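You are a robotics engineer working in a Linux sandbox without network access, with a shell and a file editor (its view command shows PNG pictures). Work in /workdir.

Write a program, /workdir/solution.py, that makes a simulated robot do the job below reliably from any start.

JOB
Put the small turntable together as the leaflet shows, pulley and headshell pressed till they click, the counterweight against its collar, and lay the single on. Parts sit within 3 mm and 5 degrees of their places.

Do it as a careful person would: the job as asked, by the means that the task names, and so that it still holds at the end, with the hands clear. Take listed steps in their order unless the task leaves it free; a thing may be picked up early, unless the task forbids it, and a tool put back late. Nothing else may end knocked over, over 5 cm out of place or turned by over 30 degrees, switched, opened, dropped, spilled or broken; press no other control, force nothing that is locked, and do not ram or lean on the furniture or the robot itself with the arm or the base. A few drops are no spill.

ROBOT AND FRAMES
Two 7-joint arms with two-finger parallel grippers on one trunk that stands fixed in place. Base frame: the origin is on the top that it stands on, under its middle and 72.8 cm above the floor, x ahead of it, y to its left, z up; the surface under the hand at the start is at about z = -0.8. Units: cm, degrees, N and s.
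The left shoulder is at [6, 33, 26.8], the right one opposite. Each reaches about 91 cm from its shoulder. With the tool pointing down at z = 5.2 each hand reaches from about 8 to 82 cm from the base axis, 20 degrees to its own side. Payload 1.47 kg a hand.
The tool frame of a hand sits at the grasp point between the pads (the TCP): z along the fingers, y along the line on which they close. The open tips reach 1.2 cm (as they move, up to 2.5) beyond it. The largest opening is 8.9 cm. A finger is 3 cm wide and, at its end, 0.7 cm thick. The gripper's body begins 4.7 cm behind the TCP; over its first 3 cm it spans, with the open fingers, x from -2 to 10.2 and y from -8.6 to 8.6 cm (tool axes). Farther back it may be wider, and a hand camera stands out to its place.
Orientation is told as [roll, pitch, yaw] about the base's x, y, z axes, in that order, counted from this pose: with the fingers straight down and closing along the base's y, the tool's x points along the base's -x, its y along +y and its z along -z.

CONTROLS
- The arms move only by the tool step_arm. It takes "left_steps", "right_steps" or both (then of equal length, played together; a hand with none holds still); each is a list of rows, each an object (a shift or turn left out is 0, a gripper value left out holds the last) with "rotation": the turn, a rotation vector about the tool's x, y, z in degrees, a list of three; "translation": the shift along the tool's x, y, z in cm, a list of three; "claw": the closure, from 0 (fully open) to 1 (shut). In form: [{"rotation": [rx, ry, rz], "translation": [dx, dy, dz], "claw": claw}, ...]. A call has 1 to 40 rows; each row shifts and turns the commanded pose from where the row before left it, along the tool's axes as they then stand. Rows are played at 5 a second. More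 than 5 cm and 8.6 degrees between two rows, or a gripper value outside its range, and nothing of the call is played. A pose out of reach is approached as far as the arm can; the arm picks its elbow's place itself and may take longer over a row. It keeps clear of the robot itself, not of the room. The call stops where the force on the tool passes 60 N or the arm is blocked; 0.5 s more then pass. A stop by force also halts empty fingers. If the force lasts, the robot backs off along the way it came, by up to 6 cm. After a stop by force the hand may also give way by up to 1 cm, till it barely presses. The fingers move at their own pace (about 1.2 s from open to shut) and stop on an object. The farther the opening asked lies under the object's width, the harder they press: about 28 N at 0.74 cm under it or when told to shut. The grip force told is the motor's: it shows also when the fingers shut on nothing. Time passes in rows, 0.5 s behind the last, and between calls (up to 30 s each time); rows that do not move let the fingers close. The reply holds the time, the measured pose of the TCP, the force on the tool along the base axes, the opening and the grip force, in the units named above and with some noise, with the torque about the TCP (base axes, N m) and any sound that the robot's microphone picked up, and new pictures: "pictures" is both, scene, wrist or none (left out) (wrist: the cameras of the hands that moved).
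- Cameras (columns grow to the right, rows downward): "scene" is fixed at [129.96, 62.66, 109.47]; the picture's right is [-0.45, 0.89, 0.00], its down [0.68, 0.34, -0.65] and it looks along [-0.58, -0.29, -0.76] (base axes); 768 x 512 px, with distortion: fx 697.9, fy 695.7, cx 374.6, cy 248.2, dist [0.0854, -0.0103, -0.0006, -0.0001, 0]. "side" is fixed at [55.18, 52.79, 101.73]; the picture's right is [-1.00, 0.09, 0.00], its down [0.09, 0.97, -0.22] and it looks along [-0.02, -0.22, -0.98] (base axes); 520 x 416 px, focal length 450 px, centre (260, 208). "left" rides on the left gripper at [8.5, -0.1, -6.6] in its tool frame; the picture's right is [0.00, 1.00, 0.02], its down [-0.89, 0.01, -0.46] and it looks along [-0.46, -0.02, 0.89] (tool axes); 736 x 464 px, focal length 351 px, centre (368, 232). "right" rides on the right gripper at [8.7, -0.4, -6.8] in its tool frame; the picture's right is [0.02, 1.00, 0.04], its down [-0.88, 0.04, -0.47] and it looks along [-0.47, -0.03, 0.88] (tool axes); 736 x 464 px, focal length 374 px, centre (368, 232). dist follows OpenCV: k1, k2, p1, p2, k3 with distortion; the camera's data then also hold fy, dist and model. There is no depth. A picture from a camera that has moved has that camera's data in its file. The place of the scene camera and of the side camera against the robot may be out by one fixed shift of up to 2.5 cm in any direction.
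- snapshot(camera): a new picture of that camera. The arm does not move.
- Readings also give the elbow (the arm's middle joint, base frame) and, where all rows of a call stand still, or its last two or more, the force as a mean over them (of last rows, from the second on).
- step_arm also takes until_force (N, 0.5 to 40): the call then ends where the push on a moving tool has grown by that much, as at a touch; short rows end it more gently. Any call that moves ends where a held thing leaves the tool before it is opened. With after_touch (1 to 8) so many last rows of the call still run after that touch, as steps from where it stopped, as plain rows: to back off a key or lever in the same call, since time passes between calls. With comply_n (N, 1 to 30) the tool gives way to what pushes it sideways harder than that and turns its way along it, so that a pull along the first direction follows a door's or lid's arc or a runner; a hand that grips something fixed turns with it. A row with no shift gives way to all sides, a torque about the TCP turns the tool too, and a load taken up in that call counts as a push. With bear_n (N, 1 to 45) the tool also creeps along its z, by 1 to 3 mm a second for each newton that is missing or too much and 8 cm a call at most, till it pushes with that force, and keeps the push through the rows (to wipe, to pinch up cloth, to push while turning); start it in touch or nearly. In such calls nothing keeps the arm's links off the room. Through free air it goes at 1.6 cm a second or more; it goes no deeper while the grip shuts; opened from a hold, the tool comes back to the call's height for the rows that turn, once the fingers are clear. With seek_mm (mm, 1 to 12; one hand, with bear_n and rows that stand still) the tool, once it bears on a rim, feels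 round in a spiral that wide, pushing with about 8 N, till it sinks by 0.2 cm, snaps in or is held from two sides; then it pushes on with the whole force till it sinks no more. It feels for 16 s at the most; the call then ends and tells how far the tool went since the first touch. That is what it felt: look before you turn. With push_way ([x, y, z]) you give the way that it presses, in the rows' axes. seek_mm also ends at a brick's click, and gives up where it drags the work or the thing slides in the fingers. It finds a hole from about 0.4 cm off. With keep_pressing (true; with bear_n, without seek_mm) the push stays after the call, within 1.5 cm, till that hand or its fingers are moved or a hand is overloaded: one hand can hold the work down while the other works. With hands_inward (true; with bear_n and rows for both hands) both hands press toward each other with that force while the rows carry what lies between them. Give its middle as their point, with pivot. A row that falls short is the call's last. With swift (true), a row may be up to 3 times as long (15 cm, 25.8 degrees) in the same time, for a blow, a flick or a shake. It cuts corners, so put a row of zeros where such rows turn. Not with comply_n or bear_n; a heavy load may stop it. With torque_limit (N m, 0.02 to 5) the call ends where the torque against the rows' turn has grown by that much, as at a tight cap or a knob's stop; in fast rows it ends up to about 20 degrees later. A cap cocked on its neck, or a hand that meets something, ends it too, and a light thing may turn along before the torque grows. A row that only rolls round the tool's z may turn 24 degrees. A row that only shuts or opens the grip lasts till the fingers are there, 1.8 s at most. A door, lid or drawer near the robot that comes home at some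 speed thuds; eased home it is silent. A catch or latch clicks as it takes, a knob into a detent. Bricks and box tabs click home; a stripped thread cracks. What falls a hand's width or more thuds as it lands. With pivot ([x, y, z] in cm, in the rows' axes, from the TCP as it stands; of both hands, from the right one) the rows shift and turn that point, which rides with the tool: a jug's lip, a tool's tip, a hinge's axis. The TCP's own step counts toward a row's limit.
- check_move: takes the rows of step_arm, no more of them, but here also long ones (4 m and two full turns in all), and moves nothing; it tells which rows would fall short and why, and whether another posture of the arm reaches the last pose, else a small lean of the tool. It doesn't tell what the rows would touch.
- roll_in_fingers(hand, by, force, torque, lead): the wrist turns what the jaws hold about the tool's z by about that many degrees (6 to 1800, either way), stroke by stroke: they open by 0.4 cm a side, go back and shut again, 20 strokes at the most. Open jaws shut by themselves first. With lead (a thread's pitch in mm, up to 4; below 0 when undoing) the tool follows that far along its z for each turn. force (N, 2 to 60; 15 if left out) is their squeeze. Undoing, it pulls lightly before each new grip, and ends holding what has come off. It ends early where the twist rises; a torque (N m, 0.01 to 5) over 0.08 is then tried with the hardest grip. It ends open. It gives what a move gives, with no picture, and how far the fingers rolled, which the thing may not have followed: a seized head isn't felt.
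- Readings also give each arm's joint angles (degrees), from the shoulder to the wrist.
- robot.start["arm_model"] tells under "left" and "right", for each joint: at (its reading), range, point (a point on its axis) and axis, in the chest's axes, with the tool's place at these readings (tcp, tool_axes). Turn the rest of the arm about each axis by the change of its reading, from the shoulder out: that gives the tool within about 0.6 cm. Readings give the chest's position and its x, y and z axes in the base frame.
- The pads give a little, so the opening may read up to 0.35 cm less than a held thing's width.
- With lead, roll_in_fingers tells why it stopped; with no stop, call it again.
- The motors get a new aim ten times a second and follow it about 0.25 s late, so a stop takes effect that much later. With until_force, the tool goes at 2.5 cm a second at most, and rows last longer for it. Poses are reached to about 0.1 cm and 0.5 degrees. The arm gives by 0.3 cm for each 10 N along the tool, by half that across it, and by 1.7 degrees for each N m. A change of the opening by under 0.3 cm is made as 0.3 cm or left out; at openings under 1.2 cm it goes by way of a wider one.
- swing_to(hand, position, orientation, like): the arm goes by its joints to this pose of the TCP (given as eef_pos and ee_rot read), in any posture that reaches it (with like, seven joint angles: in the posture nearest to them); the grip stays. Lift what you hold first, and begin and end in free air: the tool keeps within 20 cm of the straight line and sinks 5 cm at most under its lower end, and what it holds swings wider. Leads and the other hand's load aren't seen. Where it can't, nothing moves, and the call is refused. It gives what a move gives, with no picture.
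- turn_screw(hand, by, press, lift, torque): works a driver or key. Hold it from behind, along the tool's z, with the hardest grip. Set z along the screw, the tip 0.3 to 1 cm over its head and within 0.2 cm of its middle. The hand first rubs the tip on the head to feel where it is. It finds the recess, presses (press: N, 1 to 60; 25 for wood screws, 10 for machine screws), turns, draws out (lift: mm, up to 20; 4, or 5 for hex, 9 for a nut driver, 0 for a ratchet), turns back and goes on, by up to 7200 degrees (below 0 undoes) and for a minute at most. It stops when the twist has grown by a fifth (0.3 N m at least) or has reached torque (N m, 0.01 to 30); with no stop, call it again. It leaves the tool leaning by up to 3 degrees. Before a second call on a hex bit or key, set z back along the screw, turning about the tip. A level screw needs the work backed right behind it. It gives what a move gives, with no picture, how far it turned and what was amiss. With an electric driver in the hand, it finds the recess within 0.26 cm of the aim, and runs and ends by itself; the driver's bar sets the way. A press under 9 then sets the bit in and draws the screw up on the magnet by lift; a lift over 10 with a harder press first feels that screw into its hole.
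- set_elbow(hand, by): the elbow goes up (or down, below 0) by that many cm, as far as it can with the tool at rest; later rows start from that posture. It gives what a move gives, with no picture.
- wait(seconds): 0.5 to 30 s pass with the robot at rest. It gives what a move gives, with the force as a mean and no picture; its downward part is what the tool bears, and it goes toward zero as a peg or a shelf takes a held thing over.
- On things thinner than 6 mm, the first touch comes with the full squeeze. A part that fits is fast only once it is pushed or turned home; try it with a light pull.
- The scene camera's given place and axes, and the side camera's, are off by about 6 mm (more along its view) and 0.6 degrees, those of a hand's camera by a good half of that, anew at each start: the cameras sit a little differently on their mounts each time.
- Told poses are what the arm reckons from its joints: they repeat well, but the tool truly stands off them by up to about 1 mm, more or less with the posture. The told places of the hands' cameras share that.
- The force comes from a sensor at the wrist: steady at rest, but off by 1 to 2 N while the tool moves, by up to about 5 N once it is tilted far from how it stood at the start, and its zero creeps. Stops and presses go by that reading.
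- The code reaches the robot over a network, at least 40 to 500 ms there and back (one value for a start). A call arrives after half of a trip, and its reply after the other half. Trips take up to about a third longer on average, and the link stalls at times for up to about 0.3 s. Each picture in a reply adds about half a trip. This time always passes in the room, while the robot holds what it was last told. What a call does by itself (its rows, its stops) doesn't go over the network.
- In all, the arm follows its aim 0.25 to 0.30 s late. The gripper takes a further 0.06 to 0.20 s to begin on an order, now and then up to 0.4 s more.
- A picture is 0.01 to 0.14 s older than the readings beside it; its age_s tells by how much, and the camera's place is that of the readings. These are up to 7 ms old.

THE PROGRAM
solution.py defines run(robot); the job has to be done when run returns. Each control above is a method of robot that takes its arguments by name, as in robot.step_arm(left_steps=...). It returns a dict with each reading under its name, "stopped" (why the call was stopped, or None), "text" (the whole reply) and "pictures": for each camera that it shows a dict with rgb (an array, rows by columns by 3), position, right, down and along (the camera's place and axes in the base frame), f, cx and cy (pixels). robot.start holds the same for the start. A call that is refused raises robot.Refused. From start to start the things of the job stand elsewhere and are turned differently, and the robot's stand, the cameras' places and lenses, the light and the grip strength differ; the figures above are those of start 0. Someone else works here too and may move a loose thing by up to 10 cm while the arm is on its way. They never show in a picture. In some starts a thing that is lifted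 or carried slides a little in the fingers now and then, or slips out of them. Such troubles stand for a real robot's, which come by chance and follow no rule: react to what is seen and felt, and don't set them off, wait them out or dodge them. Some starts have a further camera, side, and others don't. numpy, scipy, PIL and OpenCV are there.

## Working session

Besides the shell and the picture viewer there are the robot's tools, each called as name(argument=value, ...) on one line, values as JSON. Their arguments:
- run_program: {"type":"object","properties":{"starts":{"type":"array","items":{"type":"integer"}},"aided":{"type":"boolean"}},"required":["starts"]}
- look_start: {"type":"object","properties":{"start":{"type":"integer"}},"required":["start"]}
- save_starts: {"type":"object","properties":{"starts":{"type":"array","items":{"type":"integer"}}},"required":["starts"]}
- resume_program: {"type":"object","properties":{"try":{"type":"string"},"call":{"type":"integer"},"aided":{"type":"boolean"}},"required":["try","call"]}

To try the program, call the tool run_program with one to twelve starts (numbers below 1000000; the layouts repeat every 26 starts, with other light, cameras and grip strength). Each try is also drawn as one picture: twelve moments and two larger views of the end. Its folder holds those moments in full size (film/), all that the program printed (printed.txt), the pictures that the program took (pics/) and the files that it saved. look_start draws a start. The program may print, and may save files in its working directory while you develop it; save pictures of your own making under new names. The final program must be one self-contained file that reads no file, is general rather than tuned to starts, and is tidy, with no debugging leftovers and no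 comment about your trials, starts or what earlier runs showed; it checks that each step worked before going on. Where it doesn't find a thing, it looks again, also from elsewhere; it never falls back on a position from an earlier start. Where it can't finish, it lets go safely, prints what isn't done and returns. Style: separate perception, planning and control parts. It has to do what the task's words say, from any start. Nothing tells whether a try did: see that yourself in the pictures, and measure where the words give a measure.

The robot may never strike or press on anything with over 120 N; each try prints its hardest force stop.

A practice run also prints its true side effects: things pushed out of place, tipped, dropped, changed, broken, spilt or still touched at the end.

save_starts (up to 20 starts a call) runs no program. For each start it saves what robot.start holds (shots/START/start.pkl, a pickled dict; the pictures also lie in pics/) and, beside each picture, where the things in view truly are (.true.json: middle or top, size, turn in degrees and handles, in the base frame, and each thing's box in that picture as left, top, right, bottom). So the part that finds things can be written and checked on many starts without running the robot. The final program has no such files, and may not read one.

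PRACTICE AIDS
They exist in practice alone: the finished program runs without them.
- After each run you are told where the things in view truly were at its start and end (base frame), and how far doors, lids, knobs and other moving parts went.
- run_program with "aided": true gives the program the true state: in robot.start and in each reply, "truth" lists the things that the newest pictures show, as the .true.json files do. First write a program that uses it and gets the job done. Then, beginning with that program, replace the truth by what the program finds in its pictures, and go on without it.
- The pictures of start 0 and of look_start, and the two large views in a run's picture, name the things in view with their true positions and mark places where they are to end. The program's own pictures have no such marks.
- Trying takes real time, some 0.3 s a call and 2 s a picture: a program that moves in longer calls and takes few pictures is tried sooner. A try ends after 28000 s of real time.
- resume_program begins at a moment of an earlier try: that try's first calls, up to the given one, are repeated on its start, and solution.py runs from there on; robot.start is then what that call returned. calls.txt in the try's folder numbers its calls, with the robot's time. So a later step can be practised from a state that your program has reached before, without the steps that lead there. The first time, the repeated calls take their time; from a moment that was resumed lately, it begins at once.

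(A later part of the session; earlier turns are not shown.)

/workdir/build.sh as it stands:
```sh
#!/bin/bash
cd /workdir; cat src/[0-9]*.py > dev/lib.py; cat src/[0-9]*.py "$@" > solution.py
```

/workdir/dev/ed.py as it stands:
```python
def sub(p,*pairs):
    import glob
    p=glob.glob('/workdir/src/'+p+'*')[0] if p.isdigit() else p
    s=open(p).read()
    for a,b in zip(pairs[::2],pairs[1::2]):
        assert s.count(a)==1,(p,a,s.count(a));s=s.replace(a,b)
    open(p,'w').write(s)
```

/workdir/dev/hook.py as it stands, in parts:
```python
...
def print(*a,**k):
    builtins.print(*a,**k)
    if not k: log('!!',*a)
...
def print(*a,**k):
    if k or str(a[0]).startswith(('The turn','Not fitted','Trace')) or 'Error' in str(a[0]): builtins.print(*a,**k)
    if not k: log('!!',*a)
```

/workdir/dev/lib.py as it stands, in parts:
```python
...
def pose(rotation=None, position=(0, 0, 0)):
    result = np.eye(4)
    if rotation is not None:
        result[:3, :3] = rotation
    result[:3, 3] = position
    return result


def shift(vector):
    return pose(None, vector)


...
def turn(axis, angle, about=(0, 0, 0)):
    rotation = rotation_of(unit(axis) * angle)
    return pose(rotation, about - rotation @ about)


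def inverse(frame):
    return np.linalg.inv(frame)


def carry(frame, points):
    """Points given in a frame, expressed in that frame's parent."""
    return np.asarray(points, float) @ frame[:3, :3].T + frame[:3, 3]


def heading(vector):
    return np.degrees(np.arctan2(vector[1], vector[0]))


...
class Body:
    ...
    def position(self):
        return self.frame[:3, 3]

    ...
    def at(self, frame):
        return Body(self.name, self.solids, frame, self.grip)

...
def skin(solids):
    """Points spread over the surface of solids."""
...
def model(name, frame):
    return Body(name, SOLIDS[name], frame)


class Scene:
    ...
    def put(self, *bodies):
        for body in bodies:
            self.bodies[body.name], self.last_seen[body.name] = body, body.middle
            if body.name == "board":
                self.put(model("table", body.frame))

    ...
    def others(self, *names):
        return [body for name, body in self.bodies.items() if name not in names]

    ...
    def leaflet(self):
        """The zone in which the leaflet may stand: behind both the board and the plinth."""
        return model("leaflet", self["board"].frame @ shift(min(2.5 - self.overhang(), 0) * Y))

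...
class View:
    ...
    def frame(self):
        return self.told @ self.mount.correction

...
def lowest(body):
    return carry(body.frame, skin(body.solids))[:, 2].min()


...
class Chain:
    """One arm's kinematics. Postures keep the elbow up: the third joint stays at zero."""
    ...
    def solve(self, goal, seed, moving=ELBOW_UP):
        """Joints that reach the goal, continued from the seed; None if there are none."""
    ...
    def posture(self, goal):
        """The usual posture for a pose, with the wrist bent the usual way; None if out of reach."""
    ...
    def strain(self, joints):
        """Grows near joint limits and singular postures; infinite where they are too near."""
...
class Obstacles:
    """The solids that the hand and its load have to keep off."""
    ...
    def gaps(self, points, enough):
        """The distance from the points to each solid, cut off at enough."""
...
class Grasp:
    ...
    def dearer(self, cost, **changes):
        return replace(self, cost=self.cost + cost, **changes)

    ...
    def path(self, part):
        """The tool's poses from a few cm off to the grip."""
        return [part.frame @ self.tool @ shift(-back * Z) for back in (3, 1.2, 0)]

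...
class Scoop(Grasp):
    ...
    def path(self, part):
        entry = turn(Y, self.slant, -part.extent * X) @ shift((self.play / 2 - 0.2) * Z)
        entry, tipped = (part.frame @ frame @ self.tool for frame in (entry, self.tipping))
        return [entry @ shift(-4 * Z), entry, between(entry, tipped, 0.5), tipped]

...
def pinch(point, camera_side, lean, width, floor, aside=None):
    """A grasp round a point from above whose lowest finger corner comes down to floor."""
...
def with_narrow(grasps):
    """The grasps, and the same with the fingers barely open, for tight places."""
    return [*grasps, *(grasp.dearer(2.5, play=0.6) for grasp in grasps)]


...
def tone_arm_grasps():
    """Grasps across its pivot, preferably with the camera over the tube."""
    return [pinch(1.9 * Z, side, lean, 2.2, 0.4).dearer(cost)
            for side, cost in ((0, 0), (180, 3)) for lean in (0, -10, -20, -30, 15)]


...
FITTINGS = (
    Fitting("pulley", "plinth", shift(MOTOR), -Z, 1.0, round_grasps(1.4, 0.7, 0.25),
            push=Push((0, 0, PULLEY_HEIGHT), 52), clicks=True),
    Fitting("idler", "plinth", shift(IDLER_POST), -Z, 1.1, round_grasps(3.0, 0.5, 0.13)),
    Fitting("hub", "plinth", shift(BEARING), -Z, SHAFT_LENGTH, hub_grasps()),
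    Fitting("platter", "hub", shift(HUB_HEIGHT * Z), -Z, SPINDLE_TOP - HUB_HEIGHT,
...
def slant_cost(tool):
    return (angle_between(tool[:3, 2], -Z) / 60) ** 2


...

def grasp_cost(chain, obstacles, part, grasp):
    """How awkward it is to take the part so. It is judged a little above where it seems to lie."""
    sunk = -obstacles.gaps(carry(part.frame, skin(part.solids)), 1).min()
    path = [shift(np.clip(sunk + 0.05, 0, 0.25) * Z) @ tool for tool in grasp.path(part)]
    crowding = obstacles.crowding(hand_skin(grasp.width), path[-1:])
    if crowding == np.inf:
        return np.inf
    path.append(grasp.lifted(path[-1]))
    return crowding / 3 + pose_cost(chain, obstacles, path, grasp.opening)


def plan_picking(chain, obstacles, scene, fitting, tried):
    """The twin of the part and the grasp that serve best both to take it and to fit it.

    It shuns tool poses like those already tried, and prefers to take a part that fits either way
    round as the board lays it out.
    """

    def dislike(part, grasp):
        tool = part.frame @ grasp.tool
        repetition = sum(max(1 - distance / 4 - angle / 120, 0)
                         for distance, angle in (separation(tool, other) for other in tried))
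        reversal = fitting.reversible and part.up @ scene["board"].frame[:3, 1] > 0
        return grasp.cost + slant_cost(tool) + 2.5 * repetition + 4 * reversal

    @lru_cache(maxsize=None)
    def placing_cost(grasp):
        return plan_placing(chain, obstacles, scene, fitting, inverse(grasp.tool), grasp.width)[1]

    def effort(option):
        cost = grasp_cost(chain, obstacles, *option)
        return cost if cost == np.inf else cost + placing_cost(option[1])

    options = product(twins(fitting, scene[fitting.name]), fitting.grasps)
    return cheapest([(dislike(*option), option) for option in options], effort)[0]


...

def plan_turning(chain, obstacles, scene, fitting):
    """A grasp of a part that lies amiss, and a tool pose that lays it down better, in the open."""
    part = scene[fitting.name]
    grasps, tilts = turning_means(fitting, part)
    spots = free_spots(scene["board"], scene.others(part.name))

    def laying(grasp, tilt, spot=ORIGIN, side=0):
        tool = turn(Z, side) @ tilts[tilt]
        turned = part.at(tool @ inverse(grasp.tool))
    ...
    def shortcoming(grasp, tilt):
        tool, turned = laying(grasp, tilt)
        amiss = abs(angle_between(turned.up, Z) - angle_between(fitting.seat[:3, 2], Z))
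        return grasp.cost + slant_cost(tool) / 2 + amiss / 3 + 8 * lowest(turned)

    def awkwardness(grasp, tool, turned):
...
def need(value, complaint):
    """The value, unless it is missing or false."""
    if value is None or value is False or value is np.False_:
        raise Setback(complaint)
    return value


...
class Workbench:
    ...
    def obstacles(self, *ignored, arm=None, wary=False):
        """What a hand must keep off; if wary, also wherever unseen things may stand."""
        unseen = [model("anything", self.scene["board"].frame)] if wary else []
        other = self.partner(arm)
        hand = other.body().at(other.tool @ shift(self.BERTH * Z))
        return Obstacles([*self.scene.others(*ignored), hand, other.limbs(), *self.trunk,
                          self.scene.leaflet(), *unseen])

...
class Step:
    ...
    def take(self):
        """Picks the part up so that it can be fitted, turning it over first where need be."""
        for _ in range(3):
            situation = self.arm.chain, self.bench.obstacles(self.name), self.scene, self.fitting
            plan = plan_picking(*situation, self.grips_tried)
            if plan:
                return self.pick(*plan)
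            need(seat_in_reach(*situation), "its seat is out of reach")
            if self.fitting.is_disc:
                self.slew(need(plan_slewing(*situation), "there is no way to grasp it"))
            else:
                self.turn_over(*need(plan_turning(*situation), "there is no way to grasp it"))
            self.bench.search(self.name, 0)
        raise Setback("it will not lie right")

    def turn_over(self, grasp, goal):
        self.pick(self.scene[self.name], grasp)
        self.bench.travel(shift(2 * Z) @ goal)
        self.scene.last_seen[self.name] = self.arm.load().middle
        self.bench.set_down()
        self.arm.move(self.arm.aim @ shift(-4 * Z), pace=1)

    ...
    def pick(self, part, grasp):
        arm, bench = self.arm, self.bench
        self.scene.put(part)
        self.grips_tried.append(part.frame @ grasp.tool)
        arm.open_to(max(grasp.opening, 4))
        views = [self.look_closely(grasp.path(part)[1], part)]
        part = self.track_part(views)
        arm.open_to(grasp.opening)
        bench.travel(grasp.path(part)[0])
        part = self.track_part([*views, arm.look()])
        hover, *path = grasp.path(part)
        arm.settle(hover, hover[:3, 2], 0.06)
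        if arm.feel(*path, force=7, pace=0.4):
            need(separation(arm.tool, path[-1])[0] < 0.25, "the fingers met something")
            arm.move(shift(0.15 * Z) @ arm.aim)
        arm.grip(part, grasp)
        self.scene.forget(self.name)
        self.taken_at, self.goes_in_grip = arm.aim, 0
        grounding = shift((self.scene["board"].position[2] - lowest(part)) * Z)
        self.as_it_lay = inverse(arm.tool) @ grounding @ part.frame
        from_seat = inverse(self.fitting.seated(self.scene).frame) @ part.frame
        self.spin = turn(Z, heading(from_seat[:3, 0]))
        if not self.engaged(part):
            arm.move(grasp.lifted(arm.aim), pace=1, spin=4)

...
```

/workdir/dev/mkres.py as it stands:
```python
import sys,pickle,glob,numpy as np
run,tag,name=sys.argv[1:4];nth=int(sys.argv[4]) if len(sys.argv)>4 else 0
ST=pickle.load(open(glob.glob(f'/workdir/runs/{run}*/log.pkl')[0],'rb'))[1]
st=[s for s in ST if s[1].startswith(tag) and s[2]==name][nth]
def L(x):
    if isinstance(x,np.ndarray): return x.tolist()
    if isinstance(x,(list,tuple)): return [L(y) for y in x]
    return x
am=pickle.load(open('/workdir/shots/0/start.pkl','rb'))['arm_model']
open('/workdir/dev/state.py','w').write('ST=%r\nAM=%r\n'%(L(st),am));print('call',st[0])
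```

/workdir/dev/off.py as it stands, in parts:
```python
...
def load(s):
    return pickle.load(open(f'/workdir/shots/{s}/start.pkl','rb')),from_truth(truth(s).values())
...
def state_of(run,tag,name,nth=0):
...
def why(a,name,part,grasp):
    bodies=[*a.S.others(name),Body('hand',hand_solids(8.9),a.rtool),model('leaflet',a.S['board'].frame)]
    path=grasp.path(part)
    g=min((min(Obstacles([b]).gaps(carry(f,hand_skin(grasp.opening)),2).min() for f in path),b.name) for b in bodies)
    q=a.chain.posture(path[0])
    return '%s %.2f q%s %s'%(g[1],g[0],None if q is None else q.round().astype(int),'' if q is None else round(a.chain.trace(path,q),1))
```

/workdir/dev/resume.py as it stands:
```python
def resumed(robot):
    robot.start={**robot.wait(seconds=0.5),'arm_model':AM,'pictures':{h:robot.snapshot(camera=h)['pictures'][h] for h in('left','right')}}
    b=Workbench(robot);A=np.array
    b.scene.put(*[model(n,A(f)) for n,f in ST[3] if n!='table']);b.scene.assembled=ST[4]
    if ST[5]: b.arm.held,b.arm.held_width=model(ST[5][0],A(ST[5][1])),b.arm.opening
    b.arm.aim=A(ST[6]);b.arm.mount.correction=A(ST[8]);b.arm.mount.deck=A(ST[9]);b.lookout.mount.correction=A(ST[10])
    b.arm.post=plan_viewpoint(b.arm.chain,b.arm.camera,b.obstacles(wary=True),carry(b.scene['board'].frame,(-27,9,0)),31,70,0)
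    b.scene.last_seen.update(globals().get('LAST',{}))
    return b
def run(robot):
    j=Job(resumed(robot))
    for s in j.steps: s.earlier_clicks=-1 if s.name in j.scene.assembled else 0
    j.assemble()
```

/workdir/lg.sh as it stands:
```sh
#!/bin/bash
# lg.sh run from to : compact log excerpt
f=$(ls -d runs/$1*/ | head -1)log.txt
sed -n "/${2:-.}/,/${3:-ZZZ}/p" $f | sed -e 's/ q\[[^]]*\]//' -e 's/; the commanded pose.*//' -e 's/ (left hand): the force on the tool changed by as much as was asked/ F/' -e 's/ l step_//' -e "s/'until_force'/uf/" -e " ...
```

```bash
cd /workdir && cat src/60_arm.py | sed -n 1,188p; cat > /tmp/a2.py <<'E'
exec(open('/workdir/dev/off.py').read())
a=state_of('065_start480','take','tone arm',1)
f=[x for x in FITTINGS if x.name=='tone arm'][0]
p=a.S['tone arm'];print(a.chain.limits.T)
b=state_of('065_start480','attempt 2','tone arm');p2=b.S['tone arm']
for P in (p,p2):
  h=f.grasps[8].path(P)
  print(P.position,P.up,[a.chain.posture(x) for x in h])
  for seed in ([-19,-26,-14,171,38,58,-145],[0,-23,0,178,69,44,-147]):
    for x in h:
        q=a.chain.solve(x,np.array(seed,float));print(q.round(),a.chain.strain(q))
E
python3 /tmp/a2.py
```

```text
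# ======================================================================================
# Control: the arms
# ======================================================================================


class Setback(Exception):
    """A step did not go as planned."""


def need(value, complaint):
    """The value, unless it is missing or false."""
    if value is None or value is False or value is np.False_:
        raise Setback(complaint)
    return value


class Arm:
    """One arm with its gripper and camera. It keeps track of its aim and of what it holds."""

    POINTING_DOWN = np.diag([-1.0, 1.0, -1.0])
    ROWS_PER_CALL, STIFFNESS = 40, 14.0

    def __init__(self, robot, hand):
        self.robot, self.hand = robot, hand
        self.chain, self.mount = Chain(robot.start, hand), Mount()
        self.clicks, self.stuck = 0, False
        self.held, self.held_width, self.squeezing, self.lost = None, 0.0, False, None
        self._read(robot.start)
        self.aim, self.post, self.unloaded = self.tool, self.tool, self.force
        self.camera = inverse(self.tool) @ View(robot.start["pictures"][hand], self.mount).told

    def _read(self, reply):
        angles = Rotation.from_euler("xyz", reply[f"{self.hand}_ee_rot"], degrees=True)
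        self.tool = pose(angles.as_matrix() @ self.POINTING_DOWN, reply[f"{self.hand}_eef_pos"])
        self.joints = np.array(reply[f"{self.hand}_joint angles"])
        self.opening = float(np.clip(reply[f"{self.hand}_width"], 0, MAX_OPENING))
        self.force = np.array(reply.get(f"{self.hand}_mean force")
                              or reply[f"{self.hand}_contact_force"])
        self.stopped = reply["stopped"]
        self.clicks += "heard: snap" in reply["text"]
        if self.stopped:
            self.aim = self.tool
        if self.held and (self.opening < 0.3 * self.held_width
                          or "left the tool" in str(self.stopped)):
            self.held, self.lost = None, self.load()
            raise Setback("it slipped out of the fingers")

    def _play(self, rows, **options):
        self._read(self.robot.step_arm(**{f"{self.hand}_steps": rows}, **options))

    def follow(self, poses, **options):
        """Moves through the poses, one a row. Tells whether nothing stopped it."""
        for first in range(0, len(poses), self.ROWS_PER_CALL):
            rows = []
            for goal in poses[first:first + self.ROWS_PER_CALL]:
                step, self.aim = inverse(self.aim) @ goal, goal
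                rows.append({"translation": step[:3, 3].tolist(),
                             "rotation": vector_of(step).tolist()})
            self._play(rows, **options)
            if self.stopped:
                return False
        return True

    def move(self, *corners, pace=4.0, spin=8.0):
        """Moves along the corners, which it has to reach."""
        need(self.follow(spaced([self.aim, *corners], pace, spin)), "the arm was stopped")
        distance, angle = separation(self.aim, self.tool)
        self.stuck = distance > 2 or angle > 8
        if self.stuck:
            self.aim = self.tool
            raise Setback("the arm fell short")

    def rise_to(self, height):
        """Goes straight up to about a height, unless it is higher."""
        if self.aim[2, 3] < height:
            self.follow(spaced([self.aim, shift((height - self.aim[2, 3]) * Z) @ self.aim], 3, 8))
            self.aim = self.tool
        need(self.tool[2, 3] > height - 5, "the hand cannot rise")

    def feel(self, *corners, force, pace):
        """Moves slowly along the corners till it touches something. Tells whether it did."""
        return not self.follow(spaced([self.aim, *corners], pace, 5 * pace), until_force=force)

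    def settle(self, goal, way, tolerance=0.04):
        """Goes to the goal and corrects till the tool lies on the line through it along way."""
        self.move(goal, pace=1.5)
        for _ in range(4):
            miss = np.cross(self.tool[:3, 3] - goal[:3, 3], way)
            if np.linalg.norm(miss) < tolerance:
                break
            self.aim = between(self.aim, self.tool, 0.7)
            self.move(goal)

    def press(self, way, force, reach):
        """Pushes along a way, giving way sideways, till a click, the force or the reach's end."""
        unloaded, start, clicks = self.unloaded, self.tool[:3, 3], self.clicks
        for _ in range(30):
            load = self.force - unloaded
            push = -load @ way
            if self.clicks > clicks or push > force or (self.tool[:3, 3] - start) @ way > reach:
                break
            step = np.clip(force - push, 1.2, 4) / self.STIFFNESS * way + 0.03 * (load + push * way)
            if not self.follow([shift(step) @ self.aim]):
                break

    def ease(self):
        """Stops pushing."""
        if np.linalg.norm(self.force - self.unloaded) > 1.5:
            self.move(self.tool, pace=0.5)

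    def comb(self, depth, aside):
        """Rests a disc lightly just past its pin and draws it back in a zigzag till it catches."""
        ahead = unit(self.aim[:3, 2] * (1, 1, 0))
        side = np.cross(Z, ahead)
        start = shift(0.35 * ahead + aside * side - depth * Z) @ self.aim
        self.move(shift(depth * Z) @ start, start, pace=0.3)
        start = shift(np.clip(0.1 * (self.force - self.unloaded)[2] - 0.15, 0, 0.35) * Z) @ start
        self.follow([shift(0.45 * np.sin(10 * np.pi * share) * side - 0.8 * share * ahead) @ start
                     for share in np.linspace(0, 1, 41)[1:]], until_force=4)
        self.ease()
        pull = (self.force - self.unloaded) * (1, 1, 0)
        self.move(shift(np.clip(0.05 * pull, -0.2, 0.2)) @ self.aim)

    def seek(self, way):
        """Bears lightly along a way and feels round till the load sinks in."""
        self.follow([self.aim] * 5, bear_n=8, seek_mm=3, push_way=(way @ self.aim[:3, :3]).tolist())
        self.aim = self.tool

    def swing(self, goal):
        """Goes to the goal by the joints, into the usual posture."""
        joints = need(self.chain.posture(goal), "a pose is out of reach")
        angles = Rotation.from_matrix(goal[:3, :3] @ self.POINTING_DOWN).as_euler("xyz", True)
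        reply = self.robot.swing_to(hand=self.hand, position=goal[:3, 3].tolist(),
                                    orientation=angles.tolist(), like=joints.tolist())
        self.aim, self.stuck = goal, False
        self._read(reply)
        need(not self.stopped, "the arm was stopped")

    def raise_elbow(self):
        """Goes back into the usual posture on the spot, if it can."""
        if self.chain.posture(self.aim) is not None:
            with suppress(self.robot.Refused):
                self.swing(self.aim)

    def open_to(self, opening):
        self.held, self.squeezing = None, opening == 0
        self._play([{"claw": float(np.clip(1 - opening / MAX_OPENING, 0, 1))}])

    def grip(self, part, grasp):
        """Shuts the fingers on a part that lies between them as the grasp has it."""
        self.open_to(0)
        self.tare()
        if abs(self.opening - grasp.width) > min(0.4, 0.6 * grasp.width):
            self.open_to(grasp.opening)
            raise Setback("the fingers missed it")
        self.held, self.held_width = part.at(inverse(grasp.tool)), self.opening

    def tare(self):
        """Stands still and takes the force felt as zero."""
        self.follow([self.aim] * 3)
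        self.unloaded = self.force

    def load(self):
        """What it holds, in the base frame."""
        pads = self.tool @ shift((tip_reach(self.opening) - 0.6) * Z)
        return Body(self.held.name, self.held.solids, self.tool @ self.held.frame, pads)

    def correct_load(self, body):
        self.held = self.held.at(inverse(self.tool) @ body.frame)

    def riders(self):
        """Points on the hand and its load, in the tool's frame."""
        load = [carry(self.held.frame, skin(self.held.solids))] if self.held else []
        return np.concatenate([hand_skin(self.opening), *load])

    def body(self):
        return Body("hand", hand_solids(round(self.opening, 1)), self.tool)

    def limbs(self):
        return self.chain.body(self.joints)

    def look(self, *covers):
        """A view from its camera; covers are moving things that hide a part of the scene."""
        picture = self.robot.snapshot(camera=self.hand)["pictures"][self.hand]
        fingers = Body("fingers", self.body().solids[:6], self.tool)
        return View(picture, self.mount, [fingers, *covers, *([self.load()] if self.held else [])])


[[-175. -116. -175.   -3. -175.  -95. -175.]
 [ 175.  118.  175.  181.  175.  178.  175.]]
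[27.77 19.75  0.05] [-0.07  0.18  0.98] [array([   0.19,  -23.14,    0.  ,  177.71,   69.47,   43.53, -146.51]), array([   5.23,  -17.  ,    0.  ,  176.11,   78.36,   40.36, -152.21]), array([   8.19,  -12.88,    0.  ,  174.77,   84.28,   38.96, -156.27])]
[  13.  -24.  -14.  178.   65.   39. -144.] 1.5292542657514276
[  19.  -18.  -14.  176.   76.   37. -151.] 1.1566987107044984
[  22.  -13.  -14.  175.   83.   36. -156.] 1.1047990934230603
[   0.  -23.    0.  178.   69.   44. -147.] 1.4199827030006236
[   5.  -17.    0.  176.   78.   40. -152.] 1.151181925084937
[   8.  -13.    0.  175.   84.   39. -156.] 1.113173466603896
[27.91 19.78  0.1 ] [-0.1   0.17  0.98] [None, array([   6.72,  -18.68,    0.  ,  177.4 ,   81.8 ,   38.69, -153.5 ]), array([   9.61,  -14.22,    0.  ,  175.84,   88.08,   37.47, -158.01])]
[  14.  -27.  -14.  180.   67.   36. -144.] inf
[  20.  -19.  -14.  178.   79.   34. -152.] 1.4571716640708454
[  23.  -15.  -14.  176.   87.   34. -158.] 1.3816804714213997
[   2.  -26.    0.  179.   72.   42. -147.] inf
[   7.  -19.    0.  177.   82.   39. -153.] 1.451085034316662
[  10.  -14.    0.  176.   88.   37. -158.] 1.383990318307453
```

```bash
cd /workdir && cat > /tmp/mc.py <<'E'
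exec(open('/workdir/dev/off.py').read())
import collections
rng=np.random.default_rng(int(sys.argv[1]));N=int(sys.argv[2])
f=[x for x in FITTINGS if x.name=='tone arm'][0]
A=[state_of(r,'take','tone arm',0) for r in('065_start480','065_start470','065_start481','065_start468')]
for a in A: a.V=None
res=collections.Counter()
n=0
while n<N:
    a=A[rng.integers(4)];B=a.S['board'].frame
    kind=rng.choice(['up','up','side','side','down'])
    R={'up':turn(Y,11.3),'side':turn(Y,3)@turn(X,rng.choice([90,-90])),'down':turn(Y,1.5)@turn(X,180)}[kind]
    p=model('tone arm',B@shift((rng.uniform(-35,-12),rng.uniform(-13,2),0))@turn(Z,90+rng.normal()*35)@R)
    p=p.at(shift((B[2,3]-lowest(p))*Z)@p.frame)
    a.S.put(p);O=a.obst('tone arm')
    if O.gaps(carry(shift(.1*Z)@p.frame,skin(p.solids)),1).min()<0.02: continue
    n+=1;t=time.time()
    pl=plan_picking(a.chain,O,a.S,f,[])
    if pl: r='pick';c=grasp_cost(a.chain,O,*pl)+pl[1].cost
    else:
        pl=plan_turning(a.chain,O,a.S,f);r='turn' if pl else 'none';c=grasp_cost(a.chain,O,p,pl[0]) if pl else 0
    res[kind,r]+=1
    if r=='none' or c>6: print(kind,r,'%.1f'%c,carry(inverse(B),p.position).round(1),p.position.round(1),round(heading(p.frame[:3,0])),'%.0fs'%(time.time()-t),flush=True)
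print(sorted(res.items()))
E
./build.sh; (python3 /tmp/mc.py 1 50 > /tmp/o1 &  python3 /tmp/mc.py 2 50 > /tmp/o2; wait); cat /tmp/o1 /tmp/o2
```

```text
side turn 6.9 [-30.4   1.8   1.1] [26.7 18.2  1.6] 92 2s
side turn 7.1 [-28.9  -8.7   1.1] [29.4 13.1  1.2] 35 2s
down turn 6.9 [-16.   -0.8   3. ] [40.8 14.3  3.5] 105 1s
[((np.str_('down'), 'turn'), 13), ((np.str_('side'), 'turn'), 19), ((np.str_('up'), 'pick'), 13), ((np.str_('up'), 'turn'), 5)]
down none 0.0 [-27.7   0.9   3. ] [28.2 27.5  3. ] 168 1s
side turn 6.2 [-28.5  -5.7   1.1] [28.1 20.9  1.1] 103 1s
down turn 7.3 [-19.6  -2.    3. ] [36.6 25.4  3. ] 100 2s
side turn 8.0 [-19.3  -1.8   1.1] [37.4 13.6  1.6] 87 1s
side turn 6.9 [-29.1 -10.5   1.1] [26.8  5.7  1.6] 95 2s
side turn 6.3 [-31.   -1.    1.1] [25.1 25.2  1.1] -168 1s
down turn 6.9 [-13.7  -5.3   3. ] [44.6 16.7  3.1] 120 2s
down turn 7.1 [-18.7  -1.5   3. ] [39.5 20.5  3.1] 79 2s
down turn 7.1 [-18.6  -1.4   3. ] [39.6 20.5  3.1] 78 3s
[((np.str_('down'), 'none'), 1), ((np.str_('down'), 'turn'), 10), ((np.str_('side'), 'turn'), 22), ((np.str_('up'), 'pick'), 13), ((np.str_('up'), 'turn'), 4)]
```

```bash
cd /workdir && cat > /tmp/e.py <<'E'
exec(open('/workdir/dev/ed.py').read())
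sub('45','''    return [pinch(1.9 * Z, side, lean, 2.2, 0.4).dearer(cost)
            for side, cost in ((0, 0), (180, 3)) for lean in (0, -10, -20, -30, 15)]
''','''    ways = ((0, 0.4, None), (3.5, 1.3, None), (4, 0.9, -0.8), (4, 0.9, 0.8))
    return with_narrow([pinch(1.9 * Z, side, lean, 2.2, floor, aside).dearer(cost + side / 60)
                        for cost, floor, aside in ways
                        for side, lean in product((0, 180), (0, -10, -20, -30, 15))])
''')
sub('47','''def grasp_cost(chain, obstacles, part, grasp):
    """How awkward it is to take the part so. It is judged a little above where it seems to lie."""
    sunk = -obstacles.gaps(carry(part.frame, skin(part.solids)), 1).min()
    path = [shift(np.clip(sunk + 0.05, 0, 0.25) * Z) @ tool for tool in grasp.path(part)]
''','''def sinking(obstacles, part):
    """How much higher the part may lie than it seems to, as it seems sunk into its support."""
    return np.clip(0.05 - obstacles.gaps(carry(part.frame, skin(part.solids)), 1).min(), 0, 0.25)


def repetition_cost(tool, tried):
    """Grows the more a tool pose is like those already tried."""
    return 2.5 * sum(max(1 - distance / 4 - angle / 120, 0)
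                     for distance, angle in (separation(tool, other) for other in tried))


def grasp_cost(chain, obstacles, part, grasp):
    """How awkward it is to take the part so."""
    rise = shift(sinking(obstacles, part) * Z)
    path = [rise @ tool for tool in grasp.path(part)]
''','''    It shuns tool poses like those already tried, and prefers to take a part that fits either way
    round as the board lays it out.
''','''    It prefers to take a part that fits either way round as the board lays it out.
''','''        repetition = sum(max(1 - distance / 4 - angle / 120, 0)
                         for distance, angle in (separation(tool, other) for other in tried))
''','','''slant_cost(tool) + 2.5 * repetition + 4''','''slant_cost(tool) + repetition_cost(tool, tried) + 4''',
'def plan_turning(chain, obstacles, scene, fitting):','def plan_turning(chain, obstacles, scene, fitting, tried):',
'''        return grasp.cost + slant_cost(tool) / 2 + amiss / 3 + 8 * lowest(turned)
''','''        return (grasp.cost + repetition_cost(part.frame @ grasp.tool, tried)
                + slant_cost(tool) / 2 + amiss / 3 + 8 * lowest(turned))
''')
sub('80','''                self.turn_over(*need(plan_turning(*situation), "there is no way to grasp it"))
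''','''                plan = plan_turning(*situation, self.grips_tried)
                self.turn_over(*need(plan, "there is no way to grasp it"))
''','''            need(separation(arm.tool, path[-1])[0] < 0.25, "the fingers met something")
''','''            leeway = self.NEAR_ENOUGH + sinking(bench.obstacles(self.name), part)
            need(separation(arm.tool, path[-1])[0] < leeway, "the fingers met something")
''')
E
python3 /tmp/e.py && ./build.sh && sed -i 's/plan_turning(a.chain,O,a.S,f)/plan_turning(a.chain,O,a.S,f,[])/' /tmp/mc.py && cat > /tmp/a1.py <<'E'
exec(open('/workdir/dev/off.py').read())
f=[x for x in FITTINGS if x.name=='tone arm'][0]
for n in range(0,5):
    a=state_of('065_start480','take','tone arm',n)
    tried=[]
    for k in range(3):
        t=time.time();pl=plan_picking(a.chain,a.obst('tone arm'),a.S,f,tried)
        if not pl: print(n,None);break
        print(n,k,f.grasps.index(pl[1]),'%.1f'%pl[1].cost,'%.1f'%grasp_cost(a.chain,a.obst('tone arm'),*pl),why(a,'tone arm',*pl),'%.0fs'%(time.time()-t));tried.append(pl[0].frame@pl[1].tool)
E
python3 /tmp/a1.py
```

```text
0 0 2 0.4 1.6 board 0.52 q[ 50 -33   0 170 -13  60 154] 0.9 0s
0 1 9 3.2 1.4 board 0.58 q[ 47 -39   0 174 -11  58 -30] 1.3 0s
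0 2 2 0.4 1.6 board 0.52 q[ 50 -33   0 170 -13  60 154] 0.9 0s
1 0 31 4.1 3.7 board 0.13 q[ 33 -27   0 174  -3  31 130] 1.1 1s
1 1 31 4.1 3.7 board 0.13 q[ 33 -27   0 174  -3  31 130] 1.1 1s
1 2 8 4.0 6.4 board -0.04 q[   0  -23    0  178   69   44 -147] 1.4 1s
2 0 31 4.1 4.3 board 0.10 q[ 33 -29   0 175  -3  30 132] 1.5 0s
2 1 13 5.1 3.3 board 0.00 q[ 44 -16   0 162 -21  48 156] 0.5 1s
2 2 32 5.3 3.1 board 0.11 q[ 39 -22   0 168 -15  38 147] 0.3 1s
3 0 31 4.1 3.9 board 0.11 q[ 33 -28   0 174  -4  31 131] 1.2 0s
3 1 32 5.3 3.0 board 0.12 q[ 40 -21   0 167 -15  39 146] 0.2 1s
3 2 8 4.0 6.5 board -0.04 q[   0  -23    0  178   70   43 -147] 1.5 1s
4 0 31 4.1 3.8 board 0.10 q[ 33 -27   0 173  -3  32 130] 1.0 0s
4 1 31 4.1 3.8 board 0.10 q[ 33 -27   0 173  -3  32 130] 1.0 1s
4 2 8 4.0 6.3 board -0.05 q[   0  -23    0  177   69   43 -146] 1.3 1s
```

```bash
cd /workdir && cat > /tmp/a3.py <<'E'
exec(open('/workdir/dev/off.py').read())
f=[x for x in FITTINGS if x.name=='tone arm'][0]
a=state_of('065_start480','take','tone arm',0);out=[]
for s in range(26):
    st,S=load(s);ch=Chain(st,'left')
    O=Obstacles([model('mast',pose()),model('pillar',shift((6,33,0))),*S.others('tone arm','platter'),S.leaflet()])
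    pl=plan_picking(ch,O,S,f,[]);out.append((s,pl and f.grasps.index(pl[1])))
print(out)
E
python3 /tmp/a3.py; (python3 /tmp/mc.py 1 50 > /tmp/o1 &  python3 /tmp/mc.py 2 50 > /tmp/o2; wait); grep -v "^side\|^down" /tmp/o1 /tmp/o2; python3 dev/mkres.py 065_start480 "attempt 1" "tone arm"; echo "LAST={'tone arm':np.array([33.,23,15])}" >> dev/state.py; ./build.sh dev/dbg.py dev/state.py dev/resume.py dev/hook.py
```

```text
/tmp/o1:up pick 10.7 [-28.7  -4.4   0.2] [27.7 22.2  0.2] 64 0s
/tmp/o1:[((np.str_('down'), 'turn'), 13), ((np.str_('side'), 'turn'), 19), ((np.str_('up'), 'pick'), 15), ((np.str_('up'), 'turn'), 3)]
/tmp/o2:up pick 7.1 [-32.2  -0.8   0.2] [24.6 15.7  0.7] 125 1s
/tmp/o2:up pick 11.3 [-18.4  -4.7   0.2] [38.  22.9  0.2] 94 1s
/tmp/o2:up pick 13.2 [-24.5   0.7   0.2] [28.7 22.5  0.6] 141 0s
/tmp/o2:up pick 6.7 [-30.1  -4.4   0.2] [26.3 22.   0.2] 80 1s
/tmp/o2:[((np.str_('down'), 'none'), 1), ((np.str_('down'), 'turn'), 10), ((np.str_('side'), 'turn'), 22), ((np.str_('up'), 'pick'), 17)]
call 161Traceback (most recent call last):
  File "/tmp/a3.py", line 6, in <module>
    O=Obstacles([model('mast',pose()),model('pillar',shift((6,33,0))),*S.others('tone arm','platter'),S.leaflet()])
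                                                                       ^^^^^^^^
AttributeError: 'dict' object has no attribute 'others'
```

```bash
cd /workdir && sed -i 's/st,S=load(s);/st,D=load(s);S=Scene();S.put(*D.values());/' /tmp/a3.py && sed -i "s/^    O=Obst/    if not all(k in S for k in('tone arm','plinth','board')): continue\n    O=Obst/" /tmp/a3.py && python3 /tmp/a3.py
```

```text
[(0, 1), (1, 1), (2, 1), (3, 1), (4, 1), (5, 0), (6, 1), (7, 1), (8, 1), (9, 1), (10, 1), (11, 1), (12, 2), (13, 1), (14, 1), (15, 2), (16, 1), (17, 1), (18, 1), (19, 1), (20, 1), (21, 1), (22, 1), (23, 1), (24, 1), (25, 2)]
```

resume_program(try="065_start480", call=161, aided=true)

```text
start 480: the program ran to its end; ended at 677 s after 203 calls; force stops 0; side effects: none; picture: runs/066_start480/film.png
truly, at the start (base frame, cm): turntable plinth middle [54.5, 24.0, 4.9], turned 172.0 degrees; idler wheel middle [61.2, 42.7, 0.5], turned -125.0 degrees; platter hub middle [81.9, 46.1, 2.6], turned -144.0 degrees; teal platter middle [32.0, 23.2, 2.7], turned -12.0 degrees; tone arm middle [19.6, 26.7, 4.1], turned -174.0 degrees; counterweight middle [43.7, 39.4, 1.2], turned -174.0 degrees; centre adaptor middle [72.5, 36.3, 0.7], turned -1.0 degrees; vinyl single middle [81.8, 28.1, 2.6], turned -3.0 degrees; motor pulley middle [46.5, 41.8, 0.7], turned -3.0 degrees; headshell middle [36.6, 36.4, 1.1], turned -138.0 degrees; leaflet middle [53.9, -1.0, 12.4], turned -168.0 degrees; red work board middle [55.7, 29.3, 2.4], turned -174.0 degrees
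truly, at the end (base frame, cm): turntable plinth middle [54.4, 24.0, 4.9], turned 172.0 degrees; idler wheel middle [61.6, 25.4, 6.4], turned -114.0 degrees; platter hub middle [57.9, 23.5, 6.8], turned -120.0 degrees; teal platter middle [57.9, 23.5, 7.8], turned -30.0 degrees; tone arm middle [44.8, 23.1, 8.3], turned 172.0 degrees; counterweight middle [43.9, 16.7, 9.2], turned 172.0 degrees; centre adaptor middle [57.9, 23.5, 9.0], turned 6.0 degrees; vinyl single middle [57.9, 23.5, 8.4], turned -66.0 degrees; motor pulley middle [63.6, 26.5, 6.3], turned -24.0 degrees; headshell middle [45.3, 32.4, 9.1], turned 172.0 degrees; red work board middle [55.6, 29.3, 2.4], turned -174.0 degrees; leaflet middle [53.9, -1.0, 12.4], turned -168.0 degrees
```

```bash
cd /workdir; grep -h "^!!\|^====\|^-- \|plan_picking" runs/066*/log.txt | cut -c1-100 | tr '\n' ';' | cut -c1-2500; echo; for r in 468 481 470; do ./lg.sh 065_start$r "press_on counter" "attempt 0 headshell" | grep "~\|uf\|sits\|!!" | cut -c1-150; done; cat dev/dropper2.py
```

```text
==== -- attempt 0 tone arm @3 rss 109;-- take tone arm @18;plan_picking: grasp 31 side 94 cost 4.1 ;-- offer tone arm @31;-- measure tone arm @33 held [ 0.73 -0.    2.28];-- measure tone arm @35 held [0.74 0.04 2.18];-- push_home tone arm @39;-- let_go tone arm @44;==== -- attempt 0 counterweight @47 rss 151;-- take counterweight @47;plan_picking: grasp 3 side 96 cost 2.9 ;!! counterweight: it slipped out of the fingers;==== -- attempt 1 counterweight @60 rss 151;-- take counterweight @71;plan_picking: grasp 3 side 88 cost 2.5 ;-- offer counterweight @82;-- measure counterweight @86 held [ 1.2  -0.    2.02];-- measure counterweight @88 held [1.21 0.04 1.99];-- push_home counterweight @89;-- let_go counterweight @94;==== -- attempt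 0 headshell @97 rss 165;-- take headshell @97;plan_picking: grasp 2 side -48 cost 0.9 ;-- offer headshell @112;-- measure headshell @114 held [-1.79  0.    1.29];-- measure headshell @116 held [-1.83 -0.01  1.26];-- push_home headshell @117;-- let_go headshell @143;==== -- attempt 0 adaptor @146 rss 165;-- take adaptor @146;plan_picking: grasp 0 side -8 cost 2.2 (4s);-- offer adaptor @157;-- measure adaptor @159 held [ 0.   -0.    1.92];-- measure adaptor @161 held [-0.01  0.    1.85];-- push_home adaptor @162;-- let_go adaptor @164;==== -- attempt 0 single @167 rss 165;-- take single @167;plan_picking: grasp 0 side 50 cost 0.0 (3s);-- offer single @178;-- measure single @181 held [0.   0.   9.19];-- measure single @183 held [-0.11 -0.06  9.51];-- push_home single @185;-- let_go single @193;==== -- inspect single @196;

  ~ counterweight [69.4, 29.8, 9.3] -> [69.4, 29.5, 9.3] 3.0 90
  #199 339.1 14 {uf: 4} p[69.27,31.87,11.05] r[0.0,-0.1,92.9] F[0.3,2.1,0.3] w1.29 
sits: True [0.02 0.04] 
  ~ counterweight [49.0, -1.6, 9.6] -> [48.9, -1.3, 9.6] -172.0 90
  #233 387.9 14 {uf: 4} p[49.39,-3.46,11.4] r[-0.2,0.1,-82.0] F[0.6,-0.4,-0.5] w1.29 
sits: True [0.02 0.01] 
  ~ counterweight [46.9, 7.0, 9.6] -> [46.9, 7.3, 9.6] -163.0 90
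  #262 441.4 14 {uf: 4} p[47.5,5.07,11.38] r[-0.1,-0.2,-73.0] F[0.9,-3.1,0.5] w1.32 
sits: True [-0.08  0.13] 
# dev only: lets some parts fall once on the way
CHANCE={'pulley':1,'idler':.5,'hub':.5,'platter':.25,'tone arm':.35,'counterweight':.6,'headshell':.6,'adaptor':.4,'single':.35}
ARMED=[];RNG=[]
_offer,_follow=Step.offer,Arm.follow
def offer(s):
    if not RNG: RNG.append(np.random.default_rng(int(abs(s.scene['plinth'].position[0])*1000)))
    if RNG[0].random()<CHANCE.pop(s.name,0): ARMED[:]=[int(RNG[0].integers(2,10))]
    try: _offer(s)
    finally: ARMED.clear()
def follow(a,poses,**k):
    if not(ARMED and a.held): return _follow(a,poses,**k)
    if ARMED[0]>len(poses): ARMED[0]-=len(poses);return _follow(a,poses,**k)
    n=ARMED.pop();name=a.held.name;_follow(a,poses[:n]);a.lost=a.load();log('!! DROPPING',name,a.lost.middle)
    a.open_to(a.opening+1.5)
    if name in('platter','single'): a.move(a.aim@shift(-3*Z))
    a.open_to(0);raise Setback('dropped on purpose')
Step.offer,Arm.follow=offer,follow
```

```bash
cd /workdir && sed -i "s/^CHANCE=.*/CHANCE={'pulley':.4,'idler':.4,'hub':.4,'platter':0,'tone arm':.9,'counterweight':.5,'headshell':.5,'adaptor':.4,'single':.5}/" dev/dropper2.py && ./build.sh dev/dbg.py dev/dropper2.py dev/hook.py && cat sum.sh
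```

```text
#!/bin/bash
for d in runs/$1*/; do echo "${d:5}: $(grep '^!!' $d/log.txt | grep -v 'on purpose' | sed 's/^!! //; s/ \[.*//' | uniq -c | sed 's/^ *1 //; s/^ *//' | paste -sd';' | cut -c1-${W:-600})"; done
```

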